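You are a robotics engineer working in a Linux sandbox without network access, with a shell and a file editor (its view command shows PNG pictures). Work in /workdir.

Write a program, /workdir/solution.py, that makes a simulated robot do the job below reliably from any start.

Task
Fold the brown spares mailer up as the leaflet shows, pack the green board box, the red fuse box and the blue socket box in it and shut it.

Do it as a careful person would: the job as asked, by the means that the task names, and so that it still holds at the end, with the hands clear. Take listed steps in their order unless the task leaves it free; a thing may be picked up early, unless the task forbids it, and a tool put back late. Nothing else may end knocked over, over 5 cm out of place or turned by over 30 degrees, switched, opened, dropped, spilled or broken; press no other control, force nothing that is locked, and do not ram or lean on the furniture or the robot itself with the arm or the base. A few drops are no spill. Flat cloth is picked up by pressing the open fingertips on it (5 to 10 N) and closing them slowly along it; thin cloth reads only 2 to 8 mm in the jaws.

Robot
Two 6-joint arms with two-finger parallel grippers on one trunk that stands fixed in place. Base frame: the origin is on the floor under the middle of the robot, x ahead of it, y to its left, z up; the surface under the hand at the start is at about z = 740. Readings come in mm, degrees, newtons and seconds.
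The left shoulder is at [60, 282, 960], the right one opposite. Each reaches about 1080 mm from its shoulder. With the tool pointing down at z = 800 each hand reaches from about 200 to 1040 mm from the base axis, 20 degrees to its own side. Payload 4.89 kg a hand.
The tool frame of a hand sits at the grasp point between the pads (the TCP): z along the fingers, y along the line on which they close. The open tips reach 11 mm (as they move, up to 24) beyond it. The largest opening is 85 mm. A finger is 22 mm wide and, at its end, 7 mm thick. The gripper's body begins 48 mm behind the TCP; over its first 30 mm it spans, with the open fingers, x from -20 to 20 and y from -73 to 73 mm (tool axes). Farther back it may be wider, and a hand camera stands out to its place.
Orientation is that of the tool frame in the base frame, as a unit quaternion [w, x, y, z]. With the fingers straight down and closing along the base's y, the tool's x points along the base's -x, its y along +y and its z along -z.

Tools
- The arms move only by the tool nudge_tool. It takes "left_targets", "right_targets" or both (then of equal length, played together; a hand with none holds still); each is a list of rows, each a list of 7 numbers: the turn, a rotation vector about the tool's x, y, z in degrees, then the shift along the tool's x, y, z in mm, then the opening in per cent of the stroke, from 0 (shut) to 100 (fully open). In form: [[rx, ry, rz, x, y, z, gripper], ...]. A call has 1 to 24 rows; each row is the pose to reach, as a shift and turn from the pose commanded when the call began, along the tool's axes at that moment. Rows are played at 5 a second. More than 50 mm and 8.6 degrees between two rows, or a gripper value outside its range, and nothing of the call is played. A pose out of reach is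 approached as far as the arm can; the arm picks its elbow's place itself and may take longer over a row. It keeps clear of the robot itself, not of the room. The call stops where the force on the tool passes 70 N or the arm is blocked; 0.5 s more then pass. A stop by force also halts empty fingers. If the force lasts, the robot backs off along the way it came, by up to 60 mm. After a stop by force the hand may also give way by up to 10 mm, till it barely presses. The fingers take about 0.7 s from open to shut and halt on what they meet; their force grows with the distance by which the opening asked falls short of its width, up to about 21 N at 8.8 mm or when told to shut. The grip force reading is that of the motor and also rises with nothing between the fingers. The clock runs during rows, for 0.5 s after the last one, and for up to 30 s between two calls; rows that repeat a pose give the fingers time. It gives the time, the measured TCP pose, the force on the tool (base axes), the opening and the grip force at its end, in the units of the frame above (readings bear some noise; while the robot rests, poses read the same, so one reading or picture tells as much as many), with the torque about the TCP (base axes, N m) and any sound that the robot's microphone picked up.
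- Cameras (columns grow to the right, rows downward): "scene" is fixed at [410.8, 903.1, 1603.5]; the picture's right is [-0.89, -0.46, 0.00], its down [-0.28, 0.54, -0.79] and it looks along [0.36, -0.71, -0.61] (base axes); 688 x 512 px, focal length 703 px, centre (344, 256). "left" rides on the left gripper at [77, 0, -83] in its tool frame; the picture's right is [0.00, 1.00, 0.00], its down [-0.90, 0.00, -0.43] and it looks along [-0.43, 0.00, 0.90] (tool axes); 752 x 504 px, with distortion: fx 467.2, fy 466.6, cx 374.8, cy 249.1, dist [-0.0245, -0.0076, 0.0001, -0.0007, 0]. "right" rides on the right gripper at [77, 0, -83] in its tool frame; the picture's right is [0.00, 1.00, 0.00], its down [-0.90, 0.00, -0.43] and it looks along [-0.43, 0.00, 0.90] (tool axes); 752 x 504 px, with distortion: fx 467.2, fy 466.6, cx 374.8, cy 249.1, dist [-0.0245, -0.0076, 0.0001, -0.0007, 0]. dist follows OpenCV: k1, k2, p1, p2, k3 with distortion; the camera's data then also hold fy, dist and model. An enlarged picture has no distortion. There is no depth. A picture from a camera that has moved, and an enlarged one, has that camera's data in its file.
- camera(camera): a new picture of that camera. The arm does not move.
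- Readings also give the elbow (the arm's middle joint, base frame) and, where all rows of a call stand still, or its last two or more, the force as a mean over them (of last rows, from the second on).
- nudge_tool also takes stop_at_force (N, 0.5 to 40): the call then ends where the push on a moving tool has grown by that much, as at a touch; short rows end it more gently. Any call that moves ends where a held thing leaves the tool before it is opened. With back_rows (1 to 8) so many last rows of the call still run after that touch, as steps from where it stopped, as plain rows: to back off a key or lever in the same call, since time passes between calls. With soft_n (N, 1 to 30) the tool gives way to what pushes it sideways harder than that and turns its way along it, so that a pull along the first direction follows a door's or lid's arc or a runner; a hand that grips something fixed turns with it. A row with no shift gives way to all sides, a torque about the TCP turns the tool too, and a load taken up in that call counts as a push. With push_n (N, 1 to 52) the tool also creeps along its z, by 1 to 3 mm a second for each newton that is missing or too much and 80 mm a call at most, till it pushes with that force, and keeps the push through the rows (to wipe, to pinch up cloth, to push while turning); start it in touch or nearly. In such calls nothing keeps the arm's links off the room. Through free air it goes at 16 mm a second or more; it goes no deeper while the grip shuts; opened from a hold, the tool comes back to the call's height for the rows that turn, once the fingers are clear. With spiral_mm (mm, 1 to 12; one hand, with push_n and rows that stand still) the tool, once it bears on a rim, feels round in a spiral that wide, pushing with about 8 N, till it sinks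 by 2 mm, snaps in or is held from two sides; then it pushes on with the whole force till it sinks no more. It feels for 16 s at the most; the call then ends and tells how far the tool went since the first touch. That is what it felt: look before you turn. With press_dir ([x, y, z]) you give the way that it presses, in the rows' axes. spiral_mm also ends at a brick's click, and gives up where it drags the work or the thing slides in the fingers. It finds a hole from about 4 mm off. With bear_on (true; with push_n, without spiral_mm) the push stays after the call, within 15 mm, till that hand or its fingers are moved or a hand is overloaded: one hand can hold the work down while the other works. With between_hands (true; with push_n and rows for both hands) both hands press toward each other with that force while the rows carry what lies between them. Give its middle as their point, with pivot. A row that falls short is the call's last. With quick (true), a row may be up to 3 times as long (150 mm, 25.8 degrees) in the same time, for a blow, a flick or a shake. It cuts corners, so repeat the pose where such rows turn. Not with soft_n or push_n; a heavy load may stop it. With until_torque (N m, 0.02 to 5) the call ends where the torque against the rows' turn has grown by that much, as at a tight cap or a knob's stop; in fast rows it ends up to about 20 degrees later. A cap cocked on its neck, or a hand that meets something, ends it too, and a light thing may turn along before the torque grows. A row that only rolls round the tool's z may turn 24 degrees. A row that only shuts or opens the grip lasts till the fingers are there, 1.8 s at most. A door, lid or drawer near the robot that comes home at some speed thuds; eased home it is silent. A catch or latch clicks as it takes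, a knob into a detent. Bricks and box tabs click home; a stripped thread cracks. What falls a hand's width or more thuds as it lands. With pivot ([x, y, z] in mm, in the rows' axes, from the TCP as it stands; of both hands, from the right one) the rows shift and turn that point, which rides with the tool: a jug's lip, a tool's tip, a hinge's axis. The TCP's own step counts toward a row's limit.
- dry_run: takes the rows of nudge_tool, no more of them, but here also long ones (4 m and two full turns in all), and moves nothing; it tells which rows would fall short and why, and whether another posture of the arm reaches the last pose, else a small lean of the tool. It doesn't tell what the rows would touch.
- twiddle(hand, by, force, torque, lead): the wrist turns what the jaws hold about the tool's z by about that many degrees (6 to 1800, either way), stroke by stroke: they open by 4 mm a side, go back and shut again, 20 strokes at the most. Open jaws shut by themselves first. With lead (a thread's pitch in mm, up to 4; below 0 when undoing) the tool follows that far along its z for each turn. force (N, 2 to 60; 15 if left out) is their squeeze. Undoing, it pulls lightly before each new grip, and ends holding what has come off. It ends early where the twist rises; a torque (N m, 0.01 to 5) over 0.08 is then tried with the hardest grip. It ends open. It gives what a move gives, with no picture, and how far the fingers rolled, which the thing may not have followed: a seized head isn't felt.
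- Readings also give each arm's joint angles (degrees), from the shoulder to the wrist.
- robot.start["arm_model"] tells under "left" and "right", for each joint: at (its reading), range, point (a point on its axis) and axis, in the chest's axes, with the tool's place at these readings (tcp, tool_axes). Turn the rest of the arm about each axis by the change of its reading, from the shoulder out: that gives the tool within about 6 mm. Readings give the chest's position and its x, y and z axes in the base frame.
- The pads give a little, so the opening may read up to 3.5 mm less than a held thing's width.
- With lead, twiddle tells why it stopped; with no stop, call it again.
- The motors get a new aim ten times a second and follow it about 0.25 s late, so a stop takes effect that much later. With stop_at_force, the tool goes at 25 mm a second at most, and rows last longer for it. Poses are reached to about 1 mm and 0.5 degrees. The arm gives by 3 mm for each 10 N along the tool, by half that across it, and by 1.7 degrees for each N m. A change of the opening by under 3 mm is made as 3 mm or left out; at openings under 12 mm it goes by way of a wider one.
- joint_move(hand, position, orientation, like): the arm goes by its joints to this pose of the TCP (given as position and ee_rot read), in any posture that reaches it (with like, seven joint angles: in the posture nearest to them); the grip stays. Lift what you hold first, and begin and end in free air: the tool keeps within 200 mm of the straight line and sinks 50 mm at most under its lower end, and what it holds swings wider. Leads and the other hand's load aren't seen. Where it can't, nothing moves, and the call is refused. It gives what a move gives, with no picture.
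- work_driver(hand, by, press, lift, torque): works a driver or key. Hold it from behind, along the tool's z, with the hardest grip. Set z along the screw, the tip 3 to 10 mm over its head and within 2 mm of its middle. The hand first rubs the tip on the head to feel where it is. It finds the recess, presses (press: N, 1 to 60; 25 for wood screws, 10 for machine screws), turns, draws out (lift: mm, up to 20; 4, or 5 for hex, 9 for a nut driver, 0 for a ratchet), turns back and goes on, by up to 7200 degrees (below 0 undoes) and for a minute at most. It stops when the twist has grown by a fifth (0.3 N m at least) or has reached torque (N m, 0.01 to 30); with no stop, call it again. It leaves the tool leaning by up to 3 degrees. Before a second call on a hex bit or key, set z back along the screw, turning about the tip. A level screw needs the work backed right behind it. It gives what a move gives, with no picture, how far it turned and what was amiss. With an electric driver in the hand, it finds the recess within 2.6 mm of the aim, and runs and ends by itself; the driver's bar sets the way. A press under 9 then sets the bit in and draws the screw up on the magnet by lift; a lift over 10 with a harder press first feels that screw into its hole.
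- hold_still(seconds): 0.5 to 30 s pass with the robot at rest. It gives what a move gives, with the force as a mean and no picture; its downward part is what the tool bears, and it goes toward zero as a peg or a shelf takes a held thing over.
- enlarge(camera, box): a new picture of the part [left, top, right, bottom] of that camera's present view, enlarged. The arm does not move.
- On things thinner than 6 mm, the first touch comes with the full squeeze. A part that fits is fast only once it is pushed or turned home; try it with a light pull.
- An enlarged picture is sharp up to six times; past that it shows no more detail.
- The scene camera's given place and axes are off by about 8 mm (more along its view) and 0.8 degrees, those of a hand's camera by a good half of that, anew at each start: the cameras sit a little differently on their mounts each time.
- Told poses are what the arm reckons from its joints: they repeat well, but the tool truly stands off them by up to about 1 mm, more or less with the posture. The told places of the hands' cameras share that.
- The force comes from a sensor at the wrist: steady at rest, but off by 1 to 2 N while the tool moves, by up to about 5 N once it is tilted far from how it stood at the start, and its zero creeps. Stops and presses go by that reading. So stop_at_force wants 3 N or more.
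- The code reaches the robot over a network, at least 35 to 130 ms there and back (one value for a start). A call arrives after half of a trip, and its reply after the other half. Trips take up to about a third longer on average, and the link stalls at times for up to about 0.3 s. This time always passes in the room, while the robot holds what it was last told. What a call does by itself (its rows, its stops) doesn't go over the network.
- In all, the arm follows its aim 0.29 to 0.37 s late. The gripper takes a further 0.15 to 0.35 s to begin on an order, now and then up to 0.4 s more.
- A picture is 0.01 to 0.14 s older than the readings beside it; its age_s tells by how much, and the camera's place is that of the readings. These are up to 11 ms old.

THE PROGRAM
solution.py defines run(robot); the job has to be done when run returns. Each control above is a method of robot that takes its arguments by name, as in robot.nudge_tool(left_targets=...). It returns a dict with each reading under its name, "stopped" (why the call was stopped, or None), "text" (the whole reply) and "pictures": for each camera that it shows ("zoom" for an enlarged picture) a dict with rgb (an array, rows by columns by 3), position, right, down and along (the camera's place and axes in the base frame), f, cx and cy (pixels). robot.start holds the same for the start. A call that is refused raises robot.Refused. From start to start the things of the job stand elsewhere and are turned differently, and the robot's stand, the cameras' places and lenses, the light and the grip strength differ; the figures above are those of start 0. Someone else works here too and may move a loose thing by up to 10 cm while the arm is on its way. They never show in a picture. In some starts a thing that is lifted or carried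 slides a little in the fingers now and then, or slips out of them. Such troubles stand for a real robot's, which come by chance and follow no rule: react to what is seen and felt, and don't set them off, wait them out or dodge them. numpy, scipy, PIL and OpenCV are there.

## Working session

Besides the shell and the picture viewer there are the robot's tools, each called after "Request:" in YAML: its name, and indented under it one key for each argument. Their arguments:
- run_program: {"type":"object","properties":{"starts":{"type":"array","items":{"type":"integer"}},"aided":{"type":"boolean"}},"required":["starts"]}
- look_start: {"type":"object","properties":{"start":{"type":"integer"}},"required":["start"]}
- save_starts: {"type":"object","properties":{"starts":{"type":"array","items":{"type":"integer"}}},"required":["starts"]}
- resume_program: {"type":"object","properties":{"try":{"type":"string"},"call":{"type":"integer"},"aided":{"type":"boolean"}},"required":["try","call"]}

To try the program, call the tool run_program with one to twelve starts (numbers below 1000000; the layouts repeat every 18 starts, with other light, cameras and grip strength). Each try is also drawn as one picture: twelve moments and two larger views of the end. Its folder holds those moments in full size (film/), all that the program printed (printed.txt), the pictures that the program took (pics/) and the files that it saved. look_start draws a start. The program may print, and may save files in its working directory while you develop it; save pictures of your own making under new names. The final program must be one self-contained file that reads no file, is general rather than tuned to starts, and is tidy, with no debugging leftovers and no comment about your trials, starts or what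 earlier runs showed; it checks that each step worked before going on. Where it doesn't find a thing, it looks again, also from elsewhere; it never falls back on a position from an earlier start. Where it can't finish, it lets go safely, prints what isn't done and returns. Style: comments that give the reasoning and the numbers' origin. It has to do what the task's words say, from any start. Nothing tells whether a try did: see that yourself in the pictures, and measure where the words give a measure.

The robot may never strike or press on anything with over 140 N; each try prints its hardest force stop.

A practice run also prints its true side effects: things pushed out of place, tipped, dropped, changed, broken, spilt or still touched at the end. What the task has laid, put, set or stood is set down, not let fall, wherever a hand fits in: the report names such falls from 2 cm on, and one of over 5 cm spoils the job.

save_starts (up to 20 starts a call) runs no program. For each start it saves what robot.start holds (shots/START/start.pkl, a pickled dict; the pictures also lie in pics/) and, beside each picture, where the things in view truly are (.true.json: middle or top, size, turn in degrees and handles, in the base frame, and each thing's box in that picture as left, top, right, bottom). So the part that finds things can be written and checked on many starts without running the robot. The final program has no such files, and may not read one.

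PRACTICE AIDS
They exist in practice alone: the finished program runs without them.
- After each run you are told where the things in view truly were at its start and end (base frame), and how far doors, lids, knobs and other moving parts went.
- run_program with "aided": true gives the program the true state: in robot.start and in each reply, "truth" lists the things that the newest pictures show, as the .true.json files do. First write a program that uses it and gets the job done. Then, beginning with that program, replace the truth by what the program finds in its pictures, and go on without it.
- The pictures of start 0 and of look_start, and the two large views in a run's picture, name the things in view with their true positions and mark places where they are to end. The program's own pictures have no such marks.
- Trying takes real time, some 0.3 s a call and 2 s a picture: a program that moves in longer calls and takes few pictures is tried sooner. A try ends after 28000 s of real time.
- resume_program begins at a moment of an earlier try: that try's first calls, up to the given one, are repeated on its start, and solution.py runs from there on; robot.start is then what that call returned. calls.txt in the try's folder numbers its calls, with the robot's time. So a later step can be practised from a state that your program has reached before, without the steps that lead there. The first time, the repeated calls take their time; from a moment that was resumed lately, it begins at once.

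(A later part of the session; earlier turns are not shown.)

```bash
cd /workdir; cat dev/p3_hands.py; cat dev/p5_run.py; cat dev/dbg.py
```

```text
# -------------------------------------------------------------------- moving

class Blocked(Exception):
    """A move met something that it should not have."""


def between(a, b, part):
    swing = Rotation.from_matrix(a.axes.T @ b.axes).as_rotvec()
    return Pose(a.tcp + (b.tcp - a.tcp) * part, a.axes @ cv2.Rodrigues(swing * part)[0], b.width)


def apart(a, b):
    """Distance and angle between two poses."""
    return np.linalg.norm(b.tcp - a.tcp), math.degrees(Rotation.from_matrix(a.axes.T @ b.axes).magnitude())


def jaws(pose, width):
    """The same wrist pose with another opening."""
    return pose._replace(width=width)


def backed(pose, distance):
    return pose._replace(tcp=pose.tcp - pose.axes[:, 2] * distance)


def raised(pose, height):
    return pose._replace(tcp=pose.tcp + (0, 0, height))


class Hands:
    """Moves the arms through absolute poses.  The robot wants each row relative to the
    pose last commanded, which in contact is not the one measured, so that is tracked."""

    def __init__(self, robot):
        self.robot = robot
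        self.reply = robot.start
        self.aims = {side: self.pose(side) for side in SIDES}
        self.mounts = {side: np.zeros(6) for side in SIDES}
        self.heard = ""

    def pose(self, side):
        name = HAND[side]
        w, x, y, z = self.reply[name + "_ee_rot"]
        return Pose(np.array(self.reply[name + "_position"], float),
                    Rotation.from_quat([x, y, z, w]).as_matrix(),
                    min(max(self.reply[name + "_grip_width"], 0), OPEN))

    def force(self, side):
        return np.array(self.reply[HAND[side] + "_wrist_force"], float)

    def rows(self, side, poses):
        aim = self.aims[side]
        return [[*Rotation.from_matrix(aim.axes.T @ pose.axes).as_rotvec(degrees=True).tolist(),
                 *((pose.tcp - aim.tcp) @ aim.axes).tolist(), float(100 * pose.width / OPEN)]
                for pose in poses]

    def divided(self, paths, step):
        """The paths cut into rows of at most step mm and 8 degrees, in time with each other."""
        tracks = {side: [self.aims[side]] for side in paths}
        for i in range(max(map(len, paths.values()))):
            legs = {side: (tracks[side][-1], path[min(i, len(path) - 1)]) for side, path in paths.items()}
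            gaps = np.array([apart(*leg) for leg in legs.values()])
            count = max(1, math.ceil((gaps / (step, 8)).max() - 1e-6))
            for side, leg in legs.items():
                tracks[side] += [between(*leg, (k + 1) / count) for k in range(count)]
        return {side: track[1:] for side, track in tracks.items()}

    def move(self, paths, step=40, touch=None, laden=False):
        """Plays a list of poses for each side given.  With touch (N) it ends at a
        contact and returns whether there was one; else a contact raises Blocked."""
        tracks = self.divided(paths, step)
        options = {"stop_at_force": touch} if touch else {}
        while any(tracks.values()):
            played = {side: track[:24] for side, track in tracks.items()}
            self.reply = self.robot.nudge_tool(
                **{HAND[side] + "_targets": self.rows(side, poses) for side, poses in played.items()}, **options)
            self.heard += " ".join(re.findall(r"heard:.*", self.reply["text"]))
            if not self.reply["stopped"]:
                self.aims.update({side: poses[-1] for side, poses in played.items()})
                tracks = {side: track[24:] for side, track in tracks.items()}
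                continue
            # A stop makes both hands aim at where they are, so one that pressed lets up.
            intended, self.aims = self.aims, {s: jaws(self.pose(s), self.aims[s].width) for s in SIDES}
            if laden or "left the tool" not in self.reply["stopped"]:
                if touch:
                    return True
                raise Blocked(self.reply["stopped"])
            # Card that slides off a finger counts as a lost hold: carry on from the next row.
            lags = sum(np.array([np.dot(apart(self.aims[side], pose), (1, 2)) for pose in poses])
                       for side, poses in played.items())
            rest = min(int(np.argmin(lags)) + 1, len(lags) - 1)
            tracks = self.divided({s: tracks[s][rest:] if s in tracks else [intended[s]] for s in SIDES}, 40)
        return False

    def reaches(self, side, poses):
        reply = self.robot.dry_run(**{HAND[side] + "_targets": self.rows(side, poses)})
        return "every row is in reach" in reply["text"]

    def wait(self, seconds):
        self.reply = self.robot.hold_still(seconds=seconds)

    def view(self, side):
        """A picture from that hand, which hangs in free air, where its aim can be checked."""
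        pose = self.pose(side)
        if np.any(np.array(apart(pose, self.aims[side])) > (1.5, 0.7)):
            self.aims[side] = jaws(pose, self.aims[side].width)
        picture = self.robot.camera(camera=HAND[side])["pictures"][HAND[side]]
        return View(picture, pose, self.mounts[side])

    def let_go(self):
        """Opens the fingers a little and draws them back, whatever they were doing."""
        self.aims = {side: jaws(self.pose(side), self.aims[side].width) for side in SIDES}
        for side in SIDES:
            pose = self.pose(side)
            loose = jaws(pose, min(pose.width + 16, OPEN))
            if pose.tcp[2] < BENCH_Z + 240:
                with suppress(Blocked):
                    self.move({side: [loose] * 4 + [backed(loose, 80), raised(backed(loose, 80), 60)]}, step=15)


def run(robot):
    job = Job(robot)
    steps = [("finding the mailer", job.survey),
             ("making room", job.clear_bench),
             ("sliding it to the bench's edge", job.place_blank),
             ("raising front and back wall", job.raise_walls),
             ("turning the ears in", job.turn_ears_in),
             ("locking the side walls", job.lock_sides),
             ("packing the boxes", job.pack),
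             ("turning the wings in", job.turn_wings_in),
             ("shutting the lid", job.shut)]
    for i, (_, step) in enumerate(steps):
        try:
            step()
        except (GiveUp, Blocked, robot.Refused) as trouble:
            with suppress(robot.Refused):
                job.hands.let_go()
            print(f"Stopped: {trouble}.  Not done:", ", ".join(name for name, _ in steps[i:]))
            return
    print("The mailer is folded, packed and shut.")


# ======================= practice harness
import pickle, base64, time, sys, traceback
np.set_printoptions(precision=1, suppress=True, linewidth=250)
LOG = open('log.txt', 'w')
def log(*a): print(*a, file=LOG, flush=True)
G = dict(job=None, n=0, T={}, live=set(), scene=None)
def short(n): return ''.join(w[0] for w in n.split()) if ' ' in n else n
def tstate():
    T = G['T']; job = G['job']; m = T.get('brown spares mailer')
    if not m: return ''
    o = ''
    if job and job.box and 'brown spares mailer' in G['live']:
        c = job.box.local(m['centre']); o = 'M %.0f %.0f %.0f y%.1f t%.0f|' % (*c, wrap(m['yaw'] - job.box.yaw), m['tilt'])
    A = {n: t['now'] for n, t in sorted(T.items()) if 'now' in t and n in G['live']}; old = G.setdefault('A', {})
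    ch = {n: a for n, a in A.items() if abs(a - old.get(n, 0)) > 1.9}; old.update(ch)
    for it in ITEMS:
        t = T.get(it.name)
        if t and it.name in G['live'] and job and job.box:
            if np.linalg.norm(np.subtract(t['centre'], old.setdefault(it.name, t['centre']))) > 1.5:
                old[it.name] = t['centre']; o += ' %s(%d %d %d y%d t%d) ' % (it.name[0].upper(), *job.box.local(t['centre']), wrap(t['yaw'] - job.box.yaw, 180), t['tilt'])
    return o + ' '.join('%s=%.0f' % (short(n), a) for n, a in ch.items())
class Proxy:
    def __init__(s, r): s._r = r; s.start = r.start; s.Refused = r.Refused; s.note(r.start)
    def note(s, r, add=False):
        t = r.get('truth')
        if t:
            if not add: G['live'] = set()
            for x in t:
                n = x['name'].replace('brown spares mailer ', ''); G['T'][n] = x; G['live'].add(n)
    def __getattr__(s, name):
        f = getattr(s._r, name)
        def call(**kw):
            G['n'] += 1
            r = f(**kw); s.note(r, add=(name == 'camera' and G.get('last') == 'camera')); G['last'] = name
            fr = sys._getframe(1)
            while fr.f_back and fr.f_code.co_name in ('move', 'wait', 'view', 'views', 'swing', 'reaches', 'carry', '<listcomp>'): fr = fr.f_back
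            tag = '%3d %s:%d' % (G['n'], fr.f_code.co_name[:12], fr.f_lineno)
            job = G['job']
            if name in ('nudge_tool', 'hold_still') and job:
                B = job.box or ROBOT; o = ''
                for h in HAND.values():
                    if name == 'hold_still' or h + '_targets' in kw or np.linalg.norm(r[h + '_wrist_force']) > 4:
                        q = r[h + '_ee_rot']; R = Rotation.from_quat([*q[1:], q[0]]).as_matrix(); w = r[h + '_grip_width']
                        o += '|%s %d %d %d F%d %d %d w%.0f' % (h[0], *np.round(B.local(np.array(r[h + '_position']) + R[:, 2] * tip_reach(min(max(w, 0), 85)))), *np.round(np.array(r[h + '_wrist_force']) @ B.axes), w)
                extra = [l[:170] for l in r['text'].split('\n') if 'heard' in l or 'short' in l or 'reach' in l]
                log(tag, o, '|', tstate(), *(['STOP', r['stopped'][:70]] if r['stopped'] else []), *extra)
            elif name == 'dry_run': log(tag, 'DRY', r.get('every row is in reach'), r['text'][:260].replace('\n', ' '))
            elif name == 'camera':
                G.setdefault('pics', []).append((G['n'], kw['camera'], job and {s_: job.hands.pose(s_).width for s_ in SIDES}, r.get('truth')))
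            return r
        return call
_find_mailer, _find_item, _edge = find_mailer, find_item, find_bench_edge
def find_mailer(views, angles, guess=None, loose=(), mounts=(), **kw):
    t0 = time.time(); box, a, fit = _find_mailer(views, angles, guess, loose, mounts, **kw); m = G['T'].get('brown spares mailer')
    o = 'SEE fit %.2f' % fit
    if box:
        o += ' at %.0f %.0f %.1f' % (box.x, box.y, box.yaw)
        if m: o += ' err %s %.1f' % (box.local(m['centre'])[:2], wrap(m['yaw'] - box.yaw))
        o += ' ' + ' '.join('%s=%.0f' % (n, a[n]) for n in loose)
    if mounts: o += ' mounts %s %s' % tuple(mounts)
    log(o, '|', tstate().split('|')[-1], 't%.1f' % (time.time() - t0)); return box, a, fit
_flap = flap_angle
def flap_angle(views, frame, angles, name):
    a = _flap(views, frame, angles, name); n = name if name == 'lid' else '%s %s' % (HAND[name[1]], name[0].replace('wing', 'lid wing'))
    log('FLAP', n, a, G['T'].get(n, {}).get('now'), n in G['live']); return a
def find_item(views, item, *a, **kw):
    g = _find_item(views, item, *a, **kw); t = G['T'].get(item.name)
    log('ITEM', item.name, g and '%.0f %.0f %.0f' % (g.x, g.y, g.yaw), t and (('err %s %.0f' % (g.local(t['centre']), wrap(t['yaw'] - g.yaw, 180)) if g else t['centre']), 'tilt', t['tilt'], item.name in G['live']))
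    return g
def find_bench_edge(*a):
    e = _edge(*a); f = e[0] if isinstance(e, tuple) else e
    log('EDGE', f and '%.1f %.1f %.2f' % (f.x, f.y, f.yaw), e[1:] if isinstance(e, tuple) else ''); return e
def shot(half=230):
    job = G['job']; rb = job.hands.robot
    if not G['scene']: G['scene'] = rb.camera(camera='scene')['pictures']['scene']
    c = G['scene']; P = job.box.world((0, 30, 50)) - c['position']; z = P @ c['along']
    u, v, r = c['cx'] + c['f'] * (P @ c['right']) / z, c['cy'] + c['f'] * (P @ c['down']) / z, half * c['f'] / z
    rb.enlarge(camera='scene', box=[int(b) for b in (max(0, u - r), max(0, v - r * .74), min(688, u + r), min(512, v + r * .74))])
SKIP = ('hands', 'move')
def freeze(job):
    def enc(v):
        if isinstance(v, Frame): return ('F', v.x, v.y, v.yaw)
        if isinstance(v, Item): return ('I', ITEMS.index(v))
        if isinstance(v, Pose): return ('P', v.tcp, v.axes, v.width)
        if isinstance(v, dict): return ('D', [(enc(k), enc(x)) for k, x in v.items()])
        if isinstance(v, list): return ('L', [enc(x) for x in v])
        return ('V', v)
    return pickle.dumps(enc(dict({k: v for k, v in vars(job).items() if k not in SKIP}, aims=job.hands.aims, mounts=job.hands.mounts, n=G['n'])))
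def thaw(job, blob):
    def dec(v):
        k = v[0]
        return Frame(*v[1:]) if k == 'F' else ITEMS[v[1]] if k == 'I' else Pose(*v[1:]) if k == 'P' else {dec(a): dec(b) for a, b in v[1]} if k == 'D' else [dec(x) for x in v[1]] if k == 'L' else v[1]
    d = dec(pickle.loads(blob)); job.hands.aims = d.pop('aims'); job.hands.mounts = d.pop('mounts'); G['n'] = d.pop('n'); vars(job).update(d)
_Job, _run = Job, run
STEPS = ['survey', 'clear_bench', 'place_blank', 'raise_walls', 'turn_ears_in', 'lock_sides', 'pack', 'turn_wings_in', 'shut']
class Job(_Job):
    def __init__(s, robot):
        super().__init__(robot); G['job'] = s
        if RESUME: thaw(s, base64.b64decode(RESUME[1]))
def _wrap(name):
    f = getattr(_Job, name)
    def g(s):
        if RESUME and STEPS.index(name) < STEPS.index(RESUME[0]): return
        if UNTIL and STEPS.index(name) > STEPS.index(UNTIL): return
        if name in OMIT: return
        log('=====', name, 'after call', G['n']); open('state_%s.pkl' % name, 'wb').write(freeze(s))
        try: f(s)
        except Exception as e:
            log('FAILED', name, repr(e)); log(traceback.format_exc()[-900:]) if not isinstance(e, (GiveUp, Blocked)) else None
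            if s.box: shot()
            raise
    return g
for _n in STEPS:
    if hasattr(_Job, _n): setattr(Job, _n, _wrap(_n))
def run(robot):
    try: _run(Proxy(robot))
    finally: pickle.dump(G.get('pics'), open('pics.pkl', 'wb')); log('END', G['n'])
```

```bash
cd /workdir; sed -n 1,330p dev/p4_job.py
```

```text
# ------------------------------------------------------------------- the job

ROBOT = Frame(0, 0, -90)             # the robot's own place, with Y ahead as in the mailer's frame
ARM_BASE = {-1: np.array([60, 420]), 1: np.array([60, -420])}
CARRY = 26                           # a carried box clears a lying one (16 mm) and no more

# Where each box goes, the side it is gripped across (along X) and how far the hand leans to
# the front to pass the lid.  All stay clear of where the wings and the tuck come down.
Slot = namedtuple("Slot", "x y span tilt")
SLOTS = {GREEN: Slot(-38, 0, 46, 6), RED: Slot(36, -25, 50, 0), BLUE: Slot(36, 20, 55, 14)}
Grip = namedtuple("Grip", "side turn span tilt")


def grip_pose(frame, grip):
    """Jaws across the frame's X with the tips' lower corner 4 mm over the box's foot."""
    return frame.pose((0, 10 * sind(grip.tilt), 4 + 11 * sind(grip.tilt)),
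                      (0, sind(grip.tilt), -cosd(grip.tilt)), FRONT, grip.span)


def viewpoint(frame, side, bearing=90, pitch=42, distance=420, target=(0, 20, 50)):
    """Hand pose whose camera sees the target from that bearing (0 is the front) and that
    far off the vertical.  The camera is tilted by 25.5 degrees on the hand; 5 degrees
    more keep the target clear of the fingers at the picture's bottom."""
    out = np.array([side * sind(bearing), -cosd(bearing), 0])
    tilt = pitch + 5 - 25.5
    axes = frame.pose(target, -out * sind(tilt) + np.multiply(DOWN, cosd(tilt)), out).axes
    camera = frame.world(target + distance * (out * sind(pitch) - np.multiply(DOWN, cosd(pitch))))
    return Pose(camera - axes @ (77, 0, -83), axes, OPEN)


def resting(side):
    """Out of the other hand's way."""
    return ROBOT.pose((side * 400, 520, 290), DOWN, FRONT, OPEN)


def span(first, last, step):
    """From first to last, both included, in steps of about that size."""
    return np.linspace(first, last, max(2, round(abs(last - first) / step) + 1))


def distance_to(outline, point):
    return -cv2.pointPolygonTest(np.array(outline, np.float32), tuple(map(float, point[:2])), True)


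def flap_push(angle, radius, gap):
    """Fingertip place behind a flap: (along its flat position, toward where it folds).
    The leaning tip, 22 by 13 mm, covers 11 mm of the one way and 5 mm of the other."""
    behind = np.array([sind(angle), -cosd(angle)])
    return radius * np.array([cosd(angle), sind(angle)]) + behind * (CARD / 2 + gap + abs(behind) @ (5, 11))


class Job:
    def __init__(self, robot):
        self.hands = Hands(robot)
        self.move = self.hands.move
        self.box = None              # the mailer's frame
        self.angles = {}             # its creases; flat where not named
        self.edge = None             # the bench's front edge
        self.station = None          # where the mailer is folded
        self.places = {}             # each item's frame when last seen
        self.lifter = -1             # the side whose hand lifts the lid

    # ---------------------------------------------------------------- looking

    def views(self, poses):
        self.move({side: [pose] for side, pose in poses.items()})
        return [self.hands.view(side) for side in poses]

    def survey_views(self, ahead=600, apart=200):
        return self.views({s: ROBOT.pose((s * apart, ahead, 330), DOWN, FRONT, OPEN) for s in SIDES})

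    def survey(self):
        """Finds the blank and the bench's edge.  Seen from the front and from both sides,
        the blank's known outline also tells how the cameras truly sit on the hands."""
        mounts = list(self.hands.mounts.values())
        for ahead, apart in ((600, 200), (540, 160), (640, 300)):
            for mount in mounts:
                mount[:] = 0
            views = self.survey_views(ahead, apart)
            box, _, fit = find_mailer(views, {}, mounts=mounts)
            if fit < 0.7:
                continue
            x, y, _ = ROBOT.local(box.world((0, BALANCE_Y, 0)))
            for bearing in (90, 35):
                views += self.views({s: viewpoint(ROBOT, s, bearing, target=(x, min(y, 760), 50)) for s in SIDES})
            self.box, _, fit = find_mailer(views, {}, box, mounts=mounts)
            self.edge, self.edge_strength = find_bench_edge(views, self.box.world((0, BALANCE_Y, 0)))
            if fit > 0.85 and self.edge:
                break
        else:
            raise GiveUp("the flat mailer or the bench's edge is not to be found")
        self.places = {item: find_item(views, item) for item in ITEMS}

        # Both arms work best straight ahead, and no nearer than 560 mm.
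        def awkwardness(frame):
            return abs(frame.y) + 3 * max(0, 560 - math.hypot(frame.x, frame.y))
        self.station = min((self.edge.moved(x, 15) for x in range(-600, 600, 10)), key=awkwardness)

    def look(self, loose=()):
        """Measures the mailer's place and the loose creases.  From the sides, front and
        back wall stand out against the bench; ears and wings mostly against other card."""
        walls = [name for name in loose if name in ("front", "back", "lid")]
        flaps = [name for name in loose if name not in ("front", "back")]
        for bearing, distance in ((90, 420), (65, 480), (40, 480)):
            views = self.views({s: viewpoint(self.station, s, bearing, distance=distance) for s in SIDES})
            for guess in (self.box, None):
                box, angles, fit = find_mailer(views, self.angles, guess, walls)
                if fit > 0.7:
                    angles.update({name: flap_angle(views, box, angles, name) for name in flaps})
                    self.box, self.angles = box, angles
                    return views
        raise GiveUp("the mailer is not to be found in the shape that it should have")

    def achieve(self, what, step, loose, done, tries=3):
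        """Does a step and looks at the result, until that is good."""
        for _ in range(tries):
            try:
                step()
            except Blocked:
                self.hands.let_go()
            self.look(loose)
            if done():
                return
        raise GiveUp(what)

    # ------------------------------------------------- the blank to the edge

    def drag_frames(self):
        """The blank's way: first to the edge, and only there round, clear of what stands behind.
        On the spot the tips would slip on it; it turns easily while it slides, in small circles."""
        start, end = (f.world((0, BALANCE_Y, 0)) for f in (self.box, self.station))
        swing = wrap(self.station.yaw - self.box.yaw)
        laps = math.ceil(abs(swing) / 25)
        way = [(*(start + (end - start) * part)[:2], self.box.yaw) for part in span(0, 1, 0.1)]
        for phase in span(0, 360 * laps, 30):
            middle = self.station.world((15 * sind(phase), BALANCE_Y + 15 - 15 * cosd(phase), 0))
            way.append((*middle[:2], self.box.yaw + swing * phase / (360 * laps)))
        return [Frame(*middle).moved(0, -BALANCE_Y) for middle in way]

    def drag_blank(self):
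        """Card grips a fingertip better than it does the bench, so two tips steer it."""
        frames = self.drag_frames()
        middle = self.box.world((0, BALANCE_Y, 0))
        side = -1 if middle[1] + self.station.y > 60 else 1
        # The tips stand 50 mm from their middle, and both need bench under them.
        middle += self.edge.axes[:, 1] * max(0, 62 - self.edge.local(middle)[1])
        spot = self.box.local(middle)[:2]
        # The wrist starts turned back by half the swing.
        twist = wrap(self.station.yaw - wrap(self.station.yaw - self.box.yaw) / 2 - self.box.yaw)

        def tips(frame, height):
            return frame.moved(*spot, twist).pose((0, 0, height), DOWN, FRONT, OPEN)

        self.move({side: [tips(self.box, 200)], -side: [resting(-side)]})
        self.move({side: [tips(self.box, 15)]})
        self.move({side: [tips(self.box, -3)]}, step=3)
        self.move({side: [tips(frame, -3) for frame in frames]}, step=10)
        self.move({side: [tips(self.station, 30), tips(self.station, 200)]})
        self.box = self.station

    def at_station(self):
        x, y, _ = self.station.local(self.box.origin)
        return abs(x) < 25 and abs(y) < 5 and abs(wrap(self.box.yaw - self.station.yaw)) < 2

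    def place_blank(self):
        self.achieve("the blank does not slide to the bench's edge", self.drag_blank, (), self.at_station, tries=7)

    # ------------------------------------------------------- front and back

    def press(self, side, x, y, z):
        """A shut hand that leans out to its side; aimed below the card it presses with about 30 N."""
        return self.box.pose((side * x, y, z), lean(side, 45))

    def fold_back(self):
        """The lid serves as the back wall's lever."""
        lifter, holder = self.lifter, -self.lifter

        def under(x, y, z):
            return self.box.pose((lifter * x, y, z), lean(lifter, 55))

        def behind(angle, x=None):
            x = x or np.interp(angle, (20, 70), (60, 40))
            return under(x, WALL_Y + 190 * cosd(angle), CARD / 2 + 190 * sind(angle))

        def swing(first, last):
            self.move({lifter: [behind(angle) for angle in span(first, last, 5)]})

        if self.angles.get("back", 0) < 15:
            # Pressing the overhanging front tips the tuck up, and a finger slips under it.
            self.move({holder: [self.press(holder, 25, -100, z) for z in (60, 15)],
                       lifter: [under(120, 249, 120), under(110, 249, 14)]})
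            self.move({holder: [self.press(holder, 25, -100, -13)]}, step=4)
            self.move({lifter: [under(60, 249, 14)]}, step=10)
            self.move({holder: [self.press(holder, 25, -100, 25)]}, step=5)
            # Held down close to it, the back crease is the one that breaks.
            self.move({holder: [self.press(holder, 10, 5, 30)]})
            self.move({holder: [self.press(holder, 10, 5, -6)]}, step=5)
            swing(10, 70)
            swing(70, 25)
            self.move({holder: [self.press(holder, 10, 5, 25)]})
        else:
            self.move({lifter: [raised(behind(25, 200), 120), behind(8, 200), behind(8)]})
        # The lid now sweeps over the floor, so the other hand holds a side panel.
        self.move({holder: [self.press(holder, 150, 5, 25)]})
        self.move({holder: [self.press(holder, 150, 5, -8)]}, step=5)
        swing(25, 145)
        self.hands.wait(12)
        swing(145, 65)
        self.move({lifter: [under(200, 170, 200), under(220, -40, 240)],
                   holder: [self.press(holder, 150, 5, 40), self.press(holder, 200, -40, 160)]})
        self.angles["back"] = 80

    def fold_front(self):
        """The wall overhangs the bench, so a fingertip gets under it."""
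        pusher, holder = -1, 1

        def push(y, z, x=15):
            # The place is that of the tip's upper edge, 11 mm from its middle.
            return self.box.pose((pusher * x, y - 11 * cosd(45), z - 11 * sind(45)), (0, 1, -1))

        def behind(angle):
            return push(-WALL_Y - 48 * cosd(angle) - CARD / 2 * sind(angle),
                        48 * sind(angle) + CARD / 2 * (1 - cosd(angle)))

        self.move({holder: [self.press(holder, 130, -5, 130), self.press(holder, 20, 5, 40)],
                   pusher: [push(-140, 100, 120), push(-140, -12)]})
        self.move({holder: [self.press(holder, 20, 5, -8)]}, step=5)
        self.move({pusher: [push(-105, -12)] + [behind(angle) for angle in span(0, 140, 10)]}, step=10)
        self.hands.wait(12)
        self.move({pusher: [behind(angle) for angle in span(140, 60, 10)] + [push(-120, 80)]}, step=10)
        self.move({holder: [self.press(holder, 20, 5, 100), self.press(holder, 130, -30, 180)],
                   pusher: [push(-130, 140, 100)]})
        self.angles["front"] = 80

    def raise_walls(self):
        self.achieve("the back wall does not stay up", self.fold_back, ["back"],
                     lambda: self.angles["back"] > 72)
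        self.achieve("the front wall does not stay up", self.fold_front, ["back", "front"],
                     lambda: self.angles["front"] > 72)

    # ------------------------------------------------------------------ ears

    def fold_ear(self, side, end):
        """Sweeps the back (end 1) or front (end -1) ear in.  The front wall is held upright."""
        wall, tilt = (self.angles["back"], 58) if end > 0 else (90, 50)

        def behind(angle, gap=0, radius=None, out=0, up=0):
            radius = radius or np.interp(angle, (40, 80, 140), (35, 30, 40))
            height = np.interp(angle, (0, 100), (28, 22))
            x, inward = flap_push(angle, radius, gap)
            # At the back the wrist swings forward, to pass under the lid's wing.
            bearing = np.interp(angle, (40, 110), (0, 20 if end > 0 else 0))
            heading = turn((0, 0, -side), bearing)
            return self.box.pose((side * (EAR_X + x + out), end * (WALL_Y + height * cosd(wall) - inward * sind(wall)),
                                  CARD / 2 + height * sind(wall) + inward * cosd(wall) + up),
                                 heading @ lean(side, tilt), heading @ FRONT)

        self.move({side: [behind(0, 14, out=70, up=60), behind(0, 14, out=35, up=10), behind(0, 14)]})
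        self.move({side: [behind(angle) for angle in span(0, 155, 10)]}, step=10)
        self.hands.wait(5)
        self.move({side: [behind(angle, radius=40) for angle in span(155, 70, 15)]
                   + [behind(70, radius=45, out=50, up=30)]}, step=12)
        self.angles["back ear" if end > 0 else "front ear", side] = 88

    def fold_ears(self, side):
        """The other hand pinches the front wall.  That also lets it set the mailer where
        the side panels' front corners overhang the bench well."""
        holder = -side

        def pinch(y, width):
            return self.box.pose((holder * 25, y, 25), lean(holder, 30), (holder, 0, 0), width)

        around = -WALL_Y - 25 * cosd(self.angles["front"])
        self.move({holder: [backed(pinch(around, 50), 90), pinch(around, 50)]})
        self.move({holder: [pinch(-WALL_Y, 0)] * 5}, step=5)
        self.fold_ear(side, 1)
        self.fold_ear(side, -1)
        self.box = self.station.moved(self.station.local(self.box.origin)[0], -5)
        self.move({holder: [pinch(-WALL_Y, 0)]}, step=3)
        self.move({holder: [pinch(-WALL_Y, 50)] * 3 + [pinch(around, 50), backed(pinch(around, 50), 100)],
                   side: [raised(self.hands.aims[side], 80)]})

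    def turn_ears_in(self):
        for side in (1, -1):
            self.achieve("the ears do not stay in", lambda: self.fold_ears(side),
                         ["back", "front", ("front ear", side), ("back ear", side)], lambda: True)

    # ------------------------------------------------------------ side walls

    def hold_ears(self, side):
        """Pinching both ears of a side and drawing them down pulls front and back wall
        upright, which the other side's wall needs to drop in between them."""
        along = np.array([0, sind(35), -cosd(35)])

        def pinch(height, width=0):
            return self.box.pose((side * EAR_X, 0, height) + 18.5 * along, along, FRONT, width)

        self.move({side: [backed(pinch(41, 40), 90), backed(pinch(41, 40), 50)]})
        self.move({side: [pinch(41, 40)] + [pinch(41)] * 4}, step=15)
        self.move({side: [pinch(23), pinch(25)]}, step=2)
        self.box = self.box.moved(0, 7)             # the slanting pull carries the mailer back

    def wall_pinch(self, side, height, width=0):
        return self.box.pose((side * 89.6, -8, height), DOWN, FRONT, width)

    def roll_side(self, side):
        """Lifts the side panel, rolls it over the ears and ends pinching the double wall."""
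        def inner_tip(x, y, z, tilt=45, width=0):
            # The place is that of the inner finger's tip.
            outward = np.array([side * cosd(tilt), 0, -sind(tilt)])
            return self.box.pose((side * x, y, z) + outward * width / 2, lean(side, tilt), FRONT, width)

        def lifting(angle):
            # The panel must swing as one, else the inner crease breaks first.  Up to 45 degrees
            # its end (129 mm out) rides on the finger's back; then the tip pushes, 99 mm out.
            if angle <= 45:
                radius, gap, shift = 129, CARD / 2, np.array([-12, 0, -30.4])
            else:
                radius, gap, shift = 99, CARD / 2 + np.interp(angle, (45, 70), (13, 6)), 0
            return inner_tip(*shift + np.array([SIDE_X + radius * cosd(angle) + gap * sind(angle),
                                                np.interp(angle, (30, 80), (-47, -8)),
                                                CARD / 2 + radius * sind(angle) - gap * cosd(angle)]))

        self.move({side: [inner_tip(270, -47, 60)]})
        self.move({side: [inner_tip(245, -47, -38), inner_tip(210, -47, -38)]}, step=20)
        self.move({side: [lifting(angle) for angle in span(0, 90, 5)]}, step=15)
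        # The jaws open into a V: the outer finger keeps the outer wall up while the inner
        # one rolls the rest over, follows it down and closes on it near its lower edge.
```

```bash
cd /workdir; sed -n 331,640p dev/p4_job.py
```

```text
        roll = ((88, 100, 35, 20), (78, 97, 25, 40), (68, 90, 15, 50), (61, 80, 5, 55), (62, 68, 0, 55))
        down = ((64, 56, 48), (63, 44, 42), (62, 30, 36), (63, 16, 33), (71, 16, 25), (79, 18, 17))
        self.move({side: [inner_tip(x, -8, z, tilt, width) for x, z, tilt, width in roll]}, step=6)
        for x, z, width in down:
            self.move({side: [inner_tip(x, -8, z, 0, width)] * 2}, step=5)
        # Drawing the shut pinch down the wall drives its two tabs into their slots.
        self.hands.heard = ""
        for _ in range(3):
            self.move({side: [self.wall_pinch(side, 22)] * 4}, step=2)
            self.move({side: [self.wall_pinch(side, 2), self.wall_pinch(side, 11)]}, step=2)
            if self.hands.heard.count("click") >= 2:
                break
            self.move({side: [self.wall_pinch(side, 11, 25)] * 3 + [self.wall_pinch(side, 18, 17)]}, step=3)
        else:
            raise GiveUp(f"the {HAND[side]} wall's tabs do not click into their slots")
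        self.angles.update({("outer", side): 90, ("top", side): 81, ("inner", side): 99})

    def release(self, side):
        loose = jaws(self.hands.aims[side], 35)
        self.move({side: [loose] * 3 + [backed(loose, 100)]}, step=20)

    def lock_sides(self):
        self.hold_ears(1)
        self.roll_side(-1)
        self.release(1)
        self.roll_side(1)
        self.release(-1)
        # The floor needs bench under all of it before things are set on it.
        self.box = self.box.moved(0, 55)
        self.move({1: [self.wall_pinch(1, 11)]}, step=5)
        self.release(1)
        self.angles.update(front=90, back=90)
        self.look()

    # ------------------------------------------------------------- the boxes

    def search(self, item):
        """Looks for a box all over the bench, from one place after another."""
        for ahead, apart in ((600, 200), (700, 340), (500, 340), (720, 130)):
            place = find_item(self.survey_views(ahead, apart), item)
            if place:
                return place
        raise GiveUp(f"the {item.name} is not to be found")

    def side_for(self, place):
        return 1 if self.station.local(place.origin)[0] > 0 else -1

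    def grips(self, item, spans, tilts):
        """Grips across these sides of the box that the hand reaches and has room for."""
        place = self.places[item]
        side = self.side_for(place)
        outward = math.degrees(math.atan2(*(place.origin[:2] - ARM_BASE[side])[::-1]))
        others = [corners(*item_slabs(other, frame))[:4, :2] for other, frame in self.places.items() if other != item]
        for tilt in tilts:
            grips = [Grip(side, 90 * k, item.size[k % 2], tilt) for k in range(4) if item.size[k % 2] in spans]
            # Best with the camera toward the arm's base: leaning that way adds to the reach.
            for grip in sorted(grips, key=lambda g: abs(wrap(place.yaw + g.turn + 90 - outward)))[:len(spans)]:
                frame = place.moved(0, 0, grip.turn)
                fingers = frame.world([(s * (grip.span / 2 + 14), 0, 0) for s in SIDES])
                pose = grip_pose(frame, grip)
                if (all(distance_to(outline, finger) > 14 for outline in others for finger in fingers)
                        and self.hands.reaches(side, [backed(pose, 110), raised(pose, CARRY + 10), pose])):
                    yield grip

    def packing_grip(self, item):
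        slot = SLOTS[item]
        return next(self.grips(item, [slot.span], [slot.tilt]), None)

    def beside(self, side, pose, height):
        """The pose shifted out to that side of the mailer, from where it is reached in a straight line."""
        x, y, _ = self.station.local(pose.tcp)
        return pose._replace(tcp=self.station.world((side * max(side * x, 290), y - 40, height)))

    def pick(self, item, grip):
        """Takes the box after a last look from above.  Returns its frame in the grip, or
        None if it is not where it was or not in the jaws."""
        side, place = grip.side, self.places[item]
        hover = jaws(backed(grip_pose(place.moved(0, 0, grip.turn), grip), 110), OPEN)
        self.move({s: [resting(s)] for s in SIDES})
        self.move({side: [self.beside(side, hover, 170), hover]})
        seen = find_item([self.hands.view(side)], item)
        if seen and np.linalg.norm(seen.origin - place.origin) < 20 and abs(wrap(seen.yaw - place.yaw, 180)) < 20:
            frame = Frame(seen.x, seen.y, place.yaw + wrap(seen.yaw - place.yaw, 180) + grip.turn)
            pose = grip_pose(frame, grip)
            around = jaws(pose, min(grip.span + 16, OPEN))
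            self.move({side: [backed(around, 35)]})
            if not self.move({side: [around]}, step=5, touch=6):
                self.move({side: [jaws(pose, grip.span - 10)] * 5})
                if abs(self.hands.pose(side).width - grip.span) < 5:
                    return frame
            self.move({side: [jaws(self.hands.aims[side], around.width)] * 3 + [hover]}, step=15)
        self.move({side: [self.beside(side, hover, 170), resting(side)]})
        self.places[item] = self.search(item)
        return None

    def carry(self, grip, poses, step=25):
        self.move({grip.side: [jaws(pose, grip.span - 10) for pose in poses]}, step=step, laden=True)

    def set_down(self, grip, pose):
        """Lowers the box from just above that pose until it touches, and lets go."""
        side = grip.side
        self.move({side: [jaws(raised(pose, -6), grip.span - 10)]}, step=2, touch=4)
        eased = jaws(self.hands.aims[side], grip.span + 8)
        self.move({side: [eased] * 4 + [backed(eased, 30)]}, step=10)

    def keep_clear(self):
        """Outlines, in the station's frame, that the blank and the hands will sweep."""
        zones = [rectangle(-280, 280, -120, 100), rectangle(-215, 215, 100, 160), rectangle(-150, 150, 100, 285),
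                 rectangle(0, self.lifter * 250, 220, 280)]
        if not self.angles:
            zones += [self.station.local(corners(slab))[:len(slab.outline), :2]
                      for frame in self.drag_frames()[::2] for slab in mailer_slabs(frame, {})]
        return zones

    def room(self, item, point, zones):
        """How far the box would lie from all those outlines."""
        return min(distance_to(zone, point) for zone in zones) - math.hypot(*item.size[:2]) / 2

    def park(self, item):
        """Moves a box to the nearest free place that is in easy reach.  One try."""
        grip = next(self.grips(item, item.size[:2], (0, 20, 30, 40)), None)
        if grip is None:
            raise GiveUp(f"the {item.name} is out of reach")
        side, here, zones = grip.side, self.station.local(self.places[item].origin), self.keep_clear()
        others = [frame.origin for other, frame in self.places.items() if other != item]
        # Not much farther out than it lay or the hands work anyway: the bench may end there.
        spots = [self.station.world((side * x, y, 0))
                 for x in np.arange(200, max(340, abs(here[0]) + 20), 20) for y in range(60, 420, 20)
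                 if self.room(item, (side * x, y), zones) > 25]
        spots = [spot for spot in spots if np.linalg.norm(spot[:2] - ARM_BASE[side]) < 840
                 and all(np.linalg.norm(spot - other) > 110 for other in others)]
        if not spots:
            raise GiveUp(f"there is no room to put the {item.name} aside")
        spot = min(spots, key=lambda spot: np.linalg.norm(spot - self.places[item].origin))
        frame = self.pick(item, grip)
        if frame:
            start, end = grip_pose(frame, grip), grip_pose(Frame(*spot[:2], frame.yaw), grip)
            self.carry(grip, [raised(start, CARRY), raised(end, CARRY), raised(end, 6)], step=15)
            self.set_down(grip, end)
            self.move({side: [backed(self.hands.aims[side], 80), resting(side)]})
            self.places[item] = Frame(*spot[:2], frame.yaw - grip.turn)

    def recover(self, item):
        """After a knock or a slip: hands clear, and where is the box now?"""
        self.hands.let_go()
        self.places[item] = self.search(item)

    def clear_bench(self):
        """Boxes that lie in the way or far out are moved now, while nothing stands up."""
        self.places = {item: place or self.search(item) for item, place in self.places.items()}

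        def in_the_way(item):
            return self.room(item, self.station.local(self.places[item].origin), self.keep_clear()) < 10

        def crowding(side):
            self.lifter = side
            return sum(map(in_the_way, ITEMS))

        self.lifter = min(SIDES, key=crowding)
        for item in sorted(ITEMS, key=lambda item: self.station.local(self.places[item].origin)[1]):
            for attempt in range(6):
                if not in_the_way(item) and self.packing_grip(item):
                    break
                try:
                    self.park(item)
                except Blocked:
                    self.recover(item)
            else:
                raise GiveUp(f"the {item.name} cannot be put aside")

    def stow(self, item, grip, frame):
        """Carries the box low up to the mailer, lifts it over the side wall and sets it on the floor."""
        side, slot = grip.side, SLOTS[item]
        flat = grip_pose(self.box.moved(slot.x, slot.y), grip)
        # The hand is too wide to stand upright near a side wall, so it leans toward the
        # middle and sets the box on its edge; from there that tips flat by a few mm.
        tip = turn(self.box.axes[:, 1], -math.copysign(14, slot.x))
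        foot = self.box.world((slot.x, slot.y, 0))
        rise = CARD + grip.span / 2 * sind(14)
        down = Pose(foot + tip @ (flat.tcp - foot) + (0, 0, rise), tip @ flat.axes, grip.span)
        lifted = raised(grip_pose(frame, grip), CARRY)
        outside = grip_pose(self.box.moved(side * 190, -30), grip)
        self.carry(grip, [lifted], step=10)
        self.carry(grip, [self.beside(side, lifted, lifted.tcp[2] - BENCH_Z), raised(outside, CARRY)])
        self.carry(grip, [raised(outside, 78), raised(grip_pose(self.box.moved(slot.x, -15), grip), 78),
                          raised(down, 55)], step=20)
        self.carry(grip, [raised(down, 8)], step=10)
        self.set_down(grip, down)
        self.move({side: [raised(self.hands.aims[side], 50), raised(outside, 150), resting(side)]})

    def look_inside(self):
        """Which boxes lie in the mailer, and where."""
        self.move({s: [resting(s)] for s in SIDES})
        above = self.box.pose((0, 10, 270), DOWN, FRONT, OPEN)
        self.move({1: [raised(above, 20), above]})
        view = self.hands.view(1)
        self.move({1: [raised(above, 20), resting(1)]})
        found = {item: find_item([view], item, CARD) for item in ITEMS}
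        return {item: place for item, place in found.items()
                if place and np.all(abs(self.box.local(place.origin)[:2]) < (85, 52))}

    def pack(self):
        for item in ITEMS:
            for attempt in range(6):
                try:
                    grip = self.packing_grip(item)
                    frame = grip and self.pick(item, grip)
                    if frame:
                        self.stow(item, grip, frame)
                    elif not grip:
                        self.park(item)
                except Blocked:
                    self.hands.let_go()
                    frame = True
                if frame:
                    self.look()
                    if item in self.look_inside():
                        del self.places[item]
                        break
                    self.places[item] = self.search(item)
            else:
                raise GiveUp(f"the {item.name} does not get into the mailer")

    # --------------------------------------------------------------- the lid

    def tuck_pinch(self, side, angle=0, width=0):
        """Pinch on the tuck of the upright lid, with the tuck bent forward by that angle."""
        outward = np.array([0, -sind(angle), cosd(angle)])
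        return self.box.pose((side * 25, 55, WALL_TOP + LID_LENGTH) + 14 * outward, -outward, (side, 0, 0), width)

    def pinch_tuck(self, side):
        around = self.tuck_pinch(side, 0, 50)
        self.move({side: [backed(around, 90), backed(around, 50)]})
        self.move({side: [around] + [self.tuck_pinch(side)] * 4}, step=15)

    def fold_wing(self, side):
        def behind(angle, gap=0, radius=38, out=0, up=0):
            x, inward = flap_push(angle, radius, gap)
            return self.box.pose((side * (WING_X + x + out), 55 - inward, 122 + up), lean(side, 58))

        self.move({side: [behind(0, 14, out=100, up=80)]})
        self.pinch_tuck(-side)
        self.move({side: [behind(0, 14, out=35, up=10), behind(0, 14)]})
        self.move({side: [behind(angle) for angle in span(0, 165, 10)]}, step=10)
        self.hands.wait(8)
        self.move({side: [behind(angle, radius=40) for angle in span(165, 70, 15)]
                   + [behind(70, radius=45, out=70, up=30)]}, step=12)
        self.release(-side)
        self.angles["wing", side] = 95

    def turn_wings_in(self):
        for side in (1, -1):
            self.achieve("a wing does not stay in", lambda: self.fold_wing(side), [("wing", side)],
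                         lambda: self.angles["wing", side] > 85)

    def shut_lid(self):
        """The right hand bends the tuck and steers it in; the left holds the mailer down."""
        outward = (1, 0, 0)
        hinge = np.array([20, 55, WALL_TOP])

        def on_wall(height):
            return self.box.pose((-99, 0, WALL_TOP - 1 + height), lean(-1, 25), (-1, 0, 0), 70)

        def astride(front, height, width):
            return self.box.pose((20, front + width / 2, height), DOWN, outward, width)

        def vee(angle):
            # The jaws straddle the ridge: the front tip holds the tuck at 114 degrees, 35 mm
            # from its crease, the back tip lies on the lid.  From 38 degrees on they turn with it.
            lid = min(angle, 38)
            ridge = LID_LENGTH * np.array([-sind(lid), cosd(lid)])
            tuck = lid + 114
            front, height = ridge + (-35 * sind(tuck) - CARD / 2 * cosd(tuck), 35 * cosd(tuck) - CARD / 2 * sind(tuck))
            back = ridge[0] + (max(ridge[1] - height, 0) * sind(lid) + CARD / 2) / cosd(lid)
            swing = turn(outward, angle - lid)
            return self.box.pose(hinge + swing @ (0, (front + back) / 2, height), swing @ DOWN, outward, back - front)

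        def on_lid(angle, width, tilt=0):
            # The back fingertip lies on the lid, 62 mm from the hinge.
            swing = turn(outward, tilt)
            tip = hinge + turn(outward, angle) @ (0, CARD / 2, 62) + swing @ (0, -width / 2, 0)
            return self.box.pose(tip, swing @ DOWN, outward, width)

        self.move({-1: [on_wall(60), on_wall(8)]})
        self.move({-1: [on_wall(-8)]}, step=3)
        # The tuck is bent only to a right angle: its springing back keeps the lid shut.
        self.pinch_tuck(1)
        self.move({1: [self.tuck_pinch(1, angle) for angle in span(5, 90, 5)]})
        self.hands.wait(3)
        eased = self.tuck_pinch(1, 55, 25)
        self.move({1: [self.tuck_pinch(1, 90, 25)] * 3 + [eased, backed(eased, 70),
                       astride(15, 260, 60), astride(20, 215, 60)]})
        self.move({1: [astride(20, 190, 55), astride(17, 175, 52), astride(17, 163, 48), astride(19, 152, 42)]}, step=6)
        for angle in (10, 20, 30, 40, 48, 54, 58, 62, 67):
            self.move({1: [vee(angle - 3), vee(angle)]}, step=5)
        for pose in (on_lid(68, 48, 15), on_lid(70, 60), on_lid(78, 75), on_lid(86, 75), on_lid(90, 75)):
            self.move({1: [pose] * 2}, step=4)
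        self.move({1: [raised(on_lid(90, 75), -3)]}, step=2)
        self.hands.wait(10)
        self.move({1: [raised(on_lid(90, 75), 15)]}, step=3)
        self.move({1: [raised(on_lid(90, 75), 150)], -1: [on_wall(150)]})
        self.hands.wait(5)
        self.angles.update(lid=90, tuck=90)

    def shut(self):
        self.achieve("the lid does not stay shut", self.shut_lid, ["lid"], lambda: self.angles["lid"] > 86, tries=1)
```

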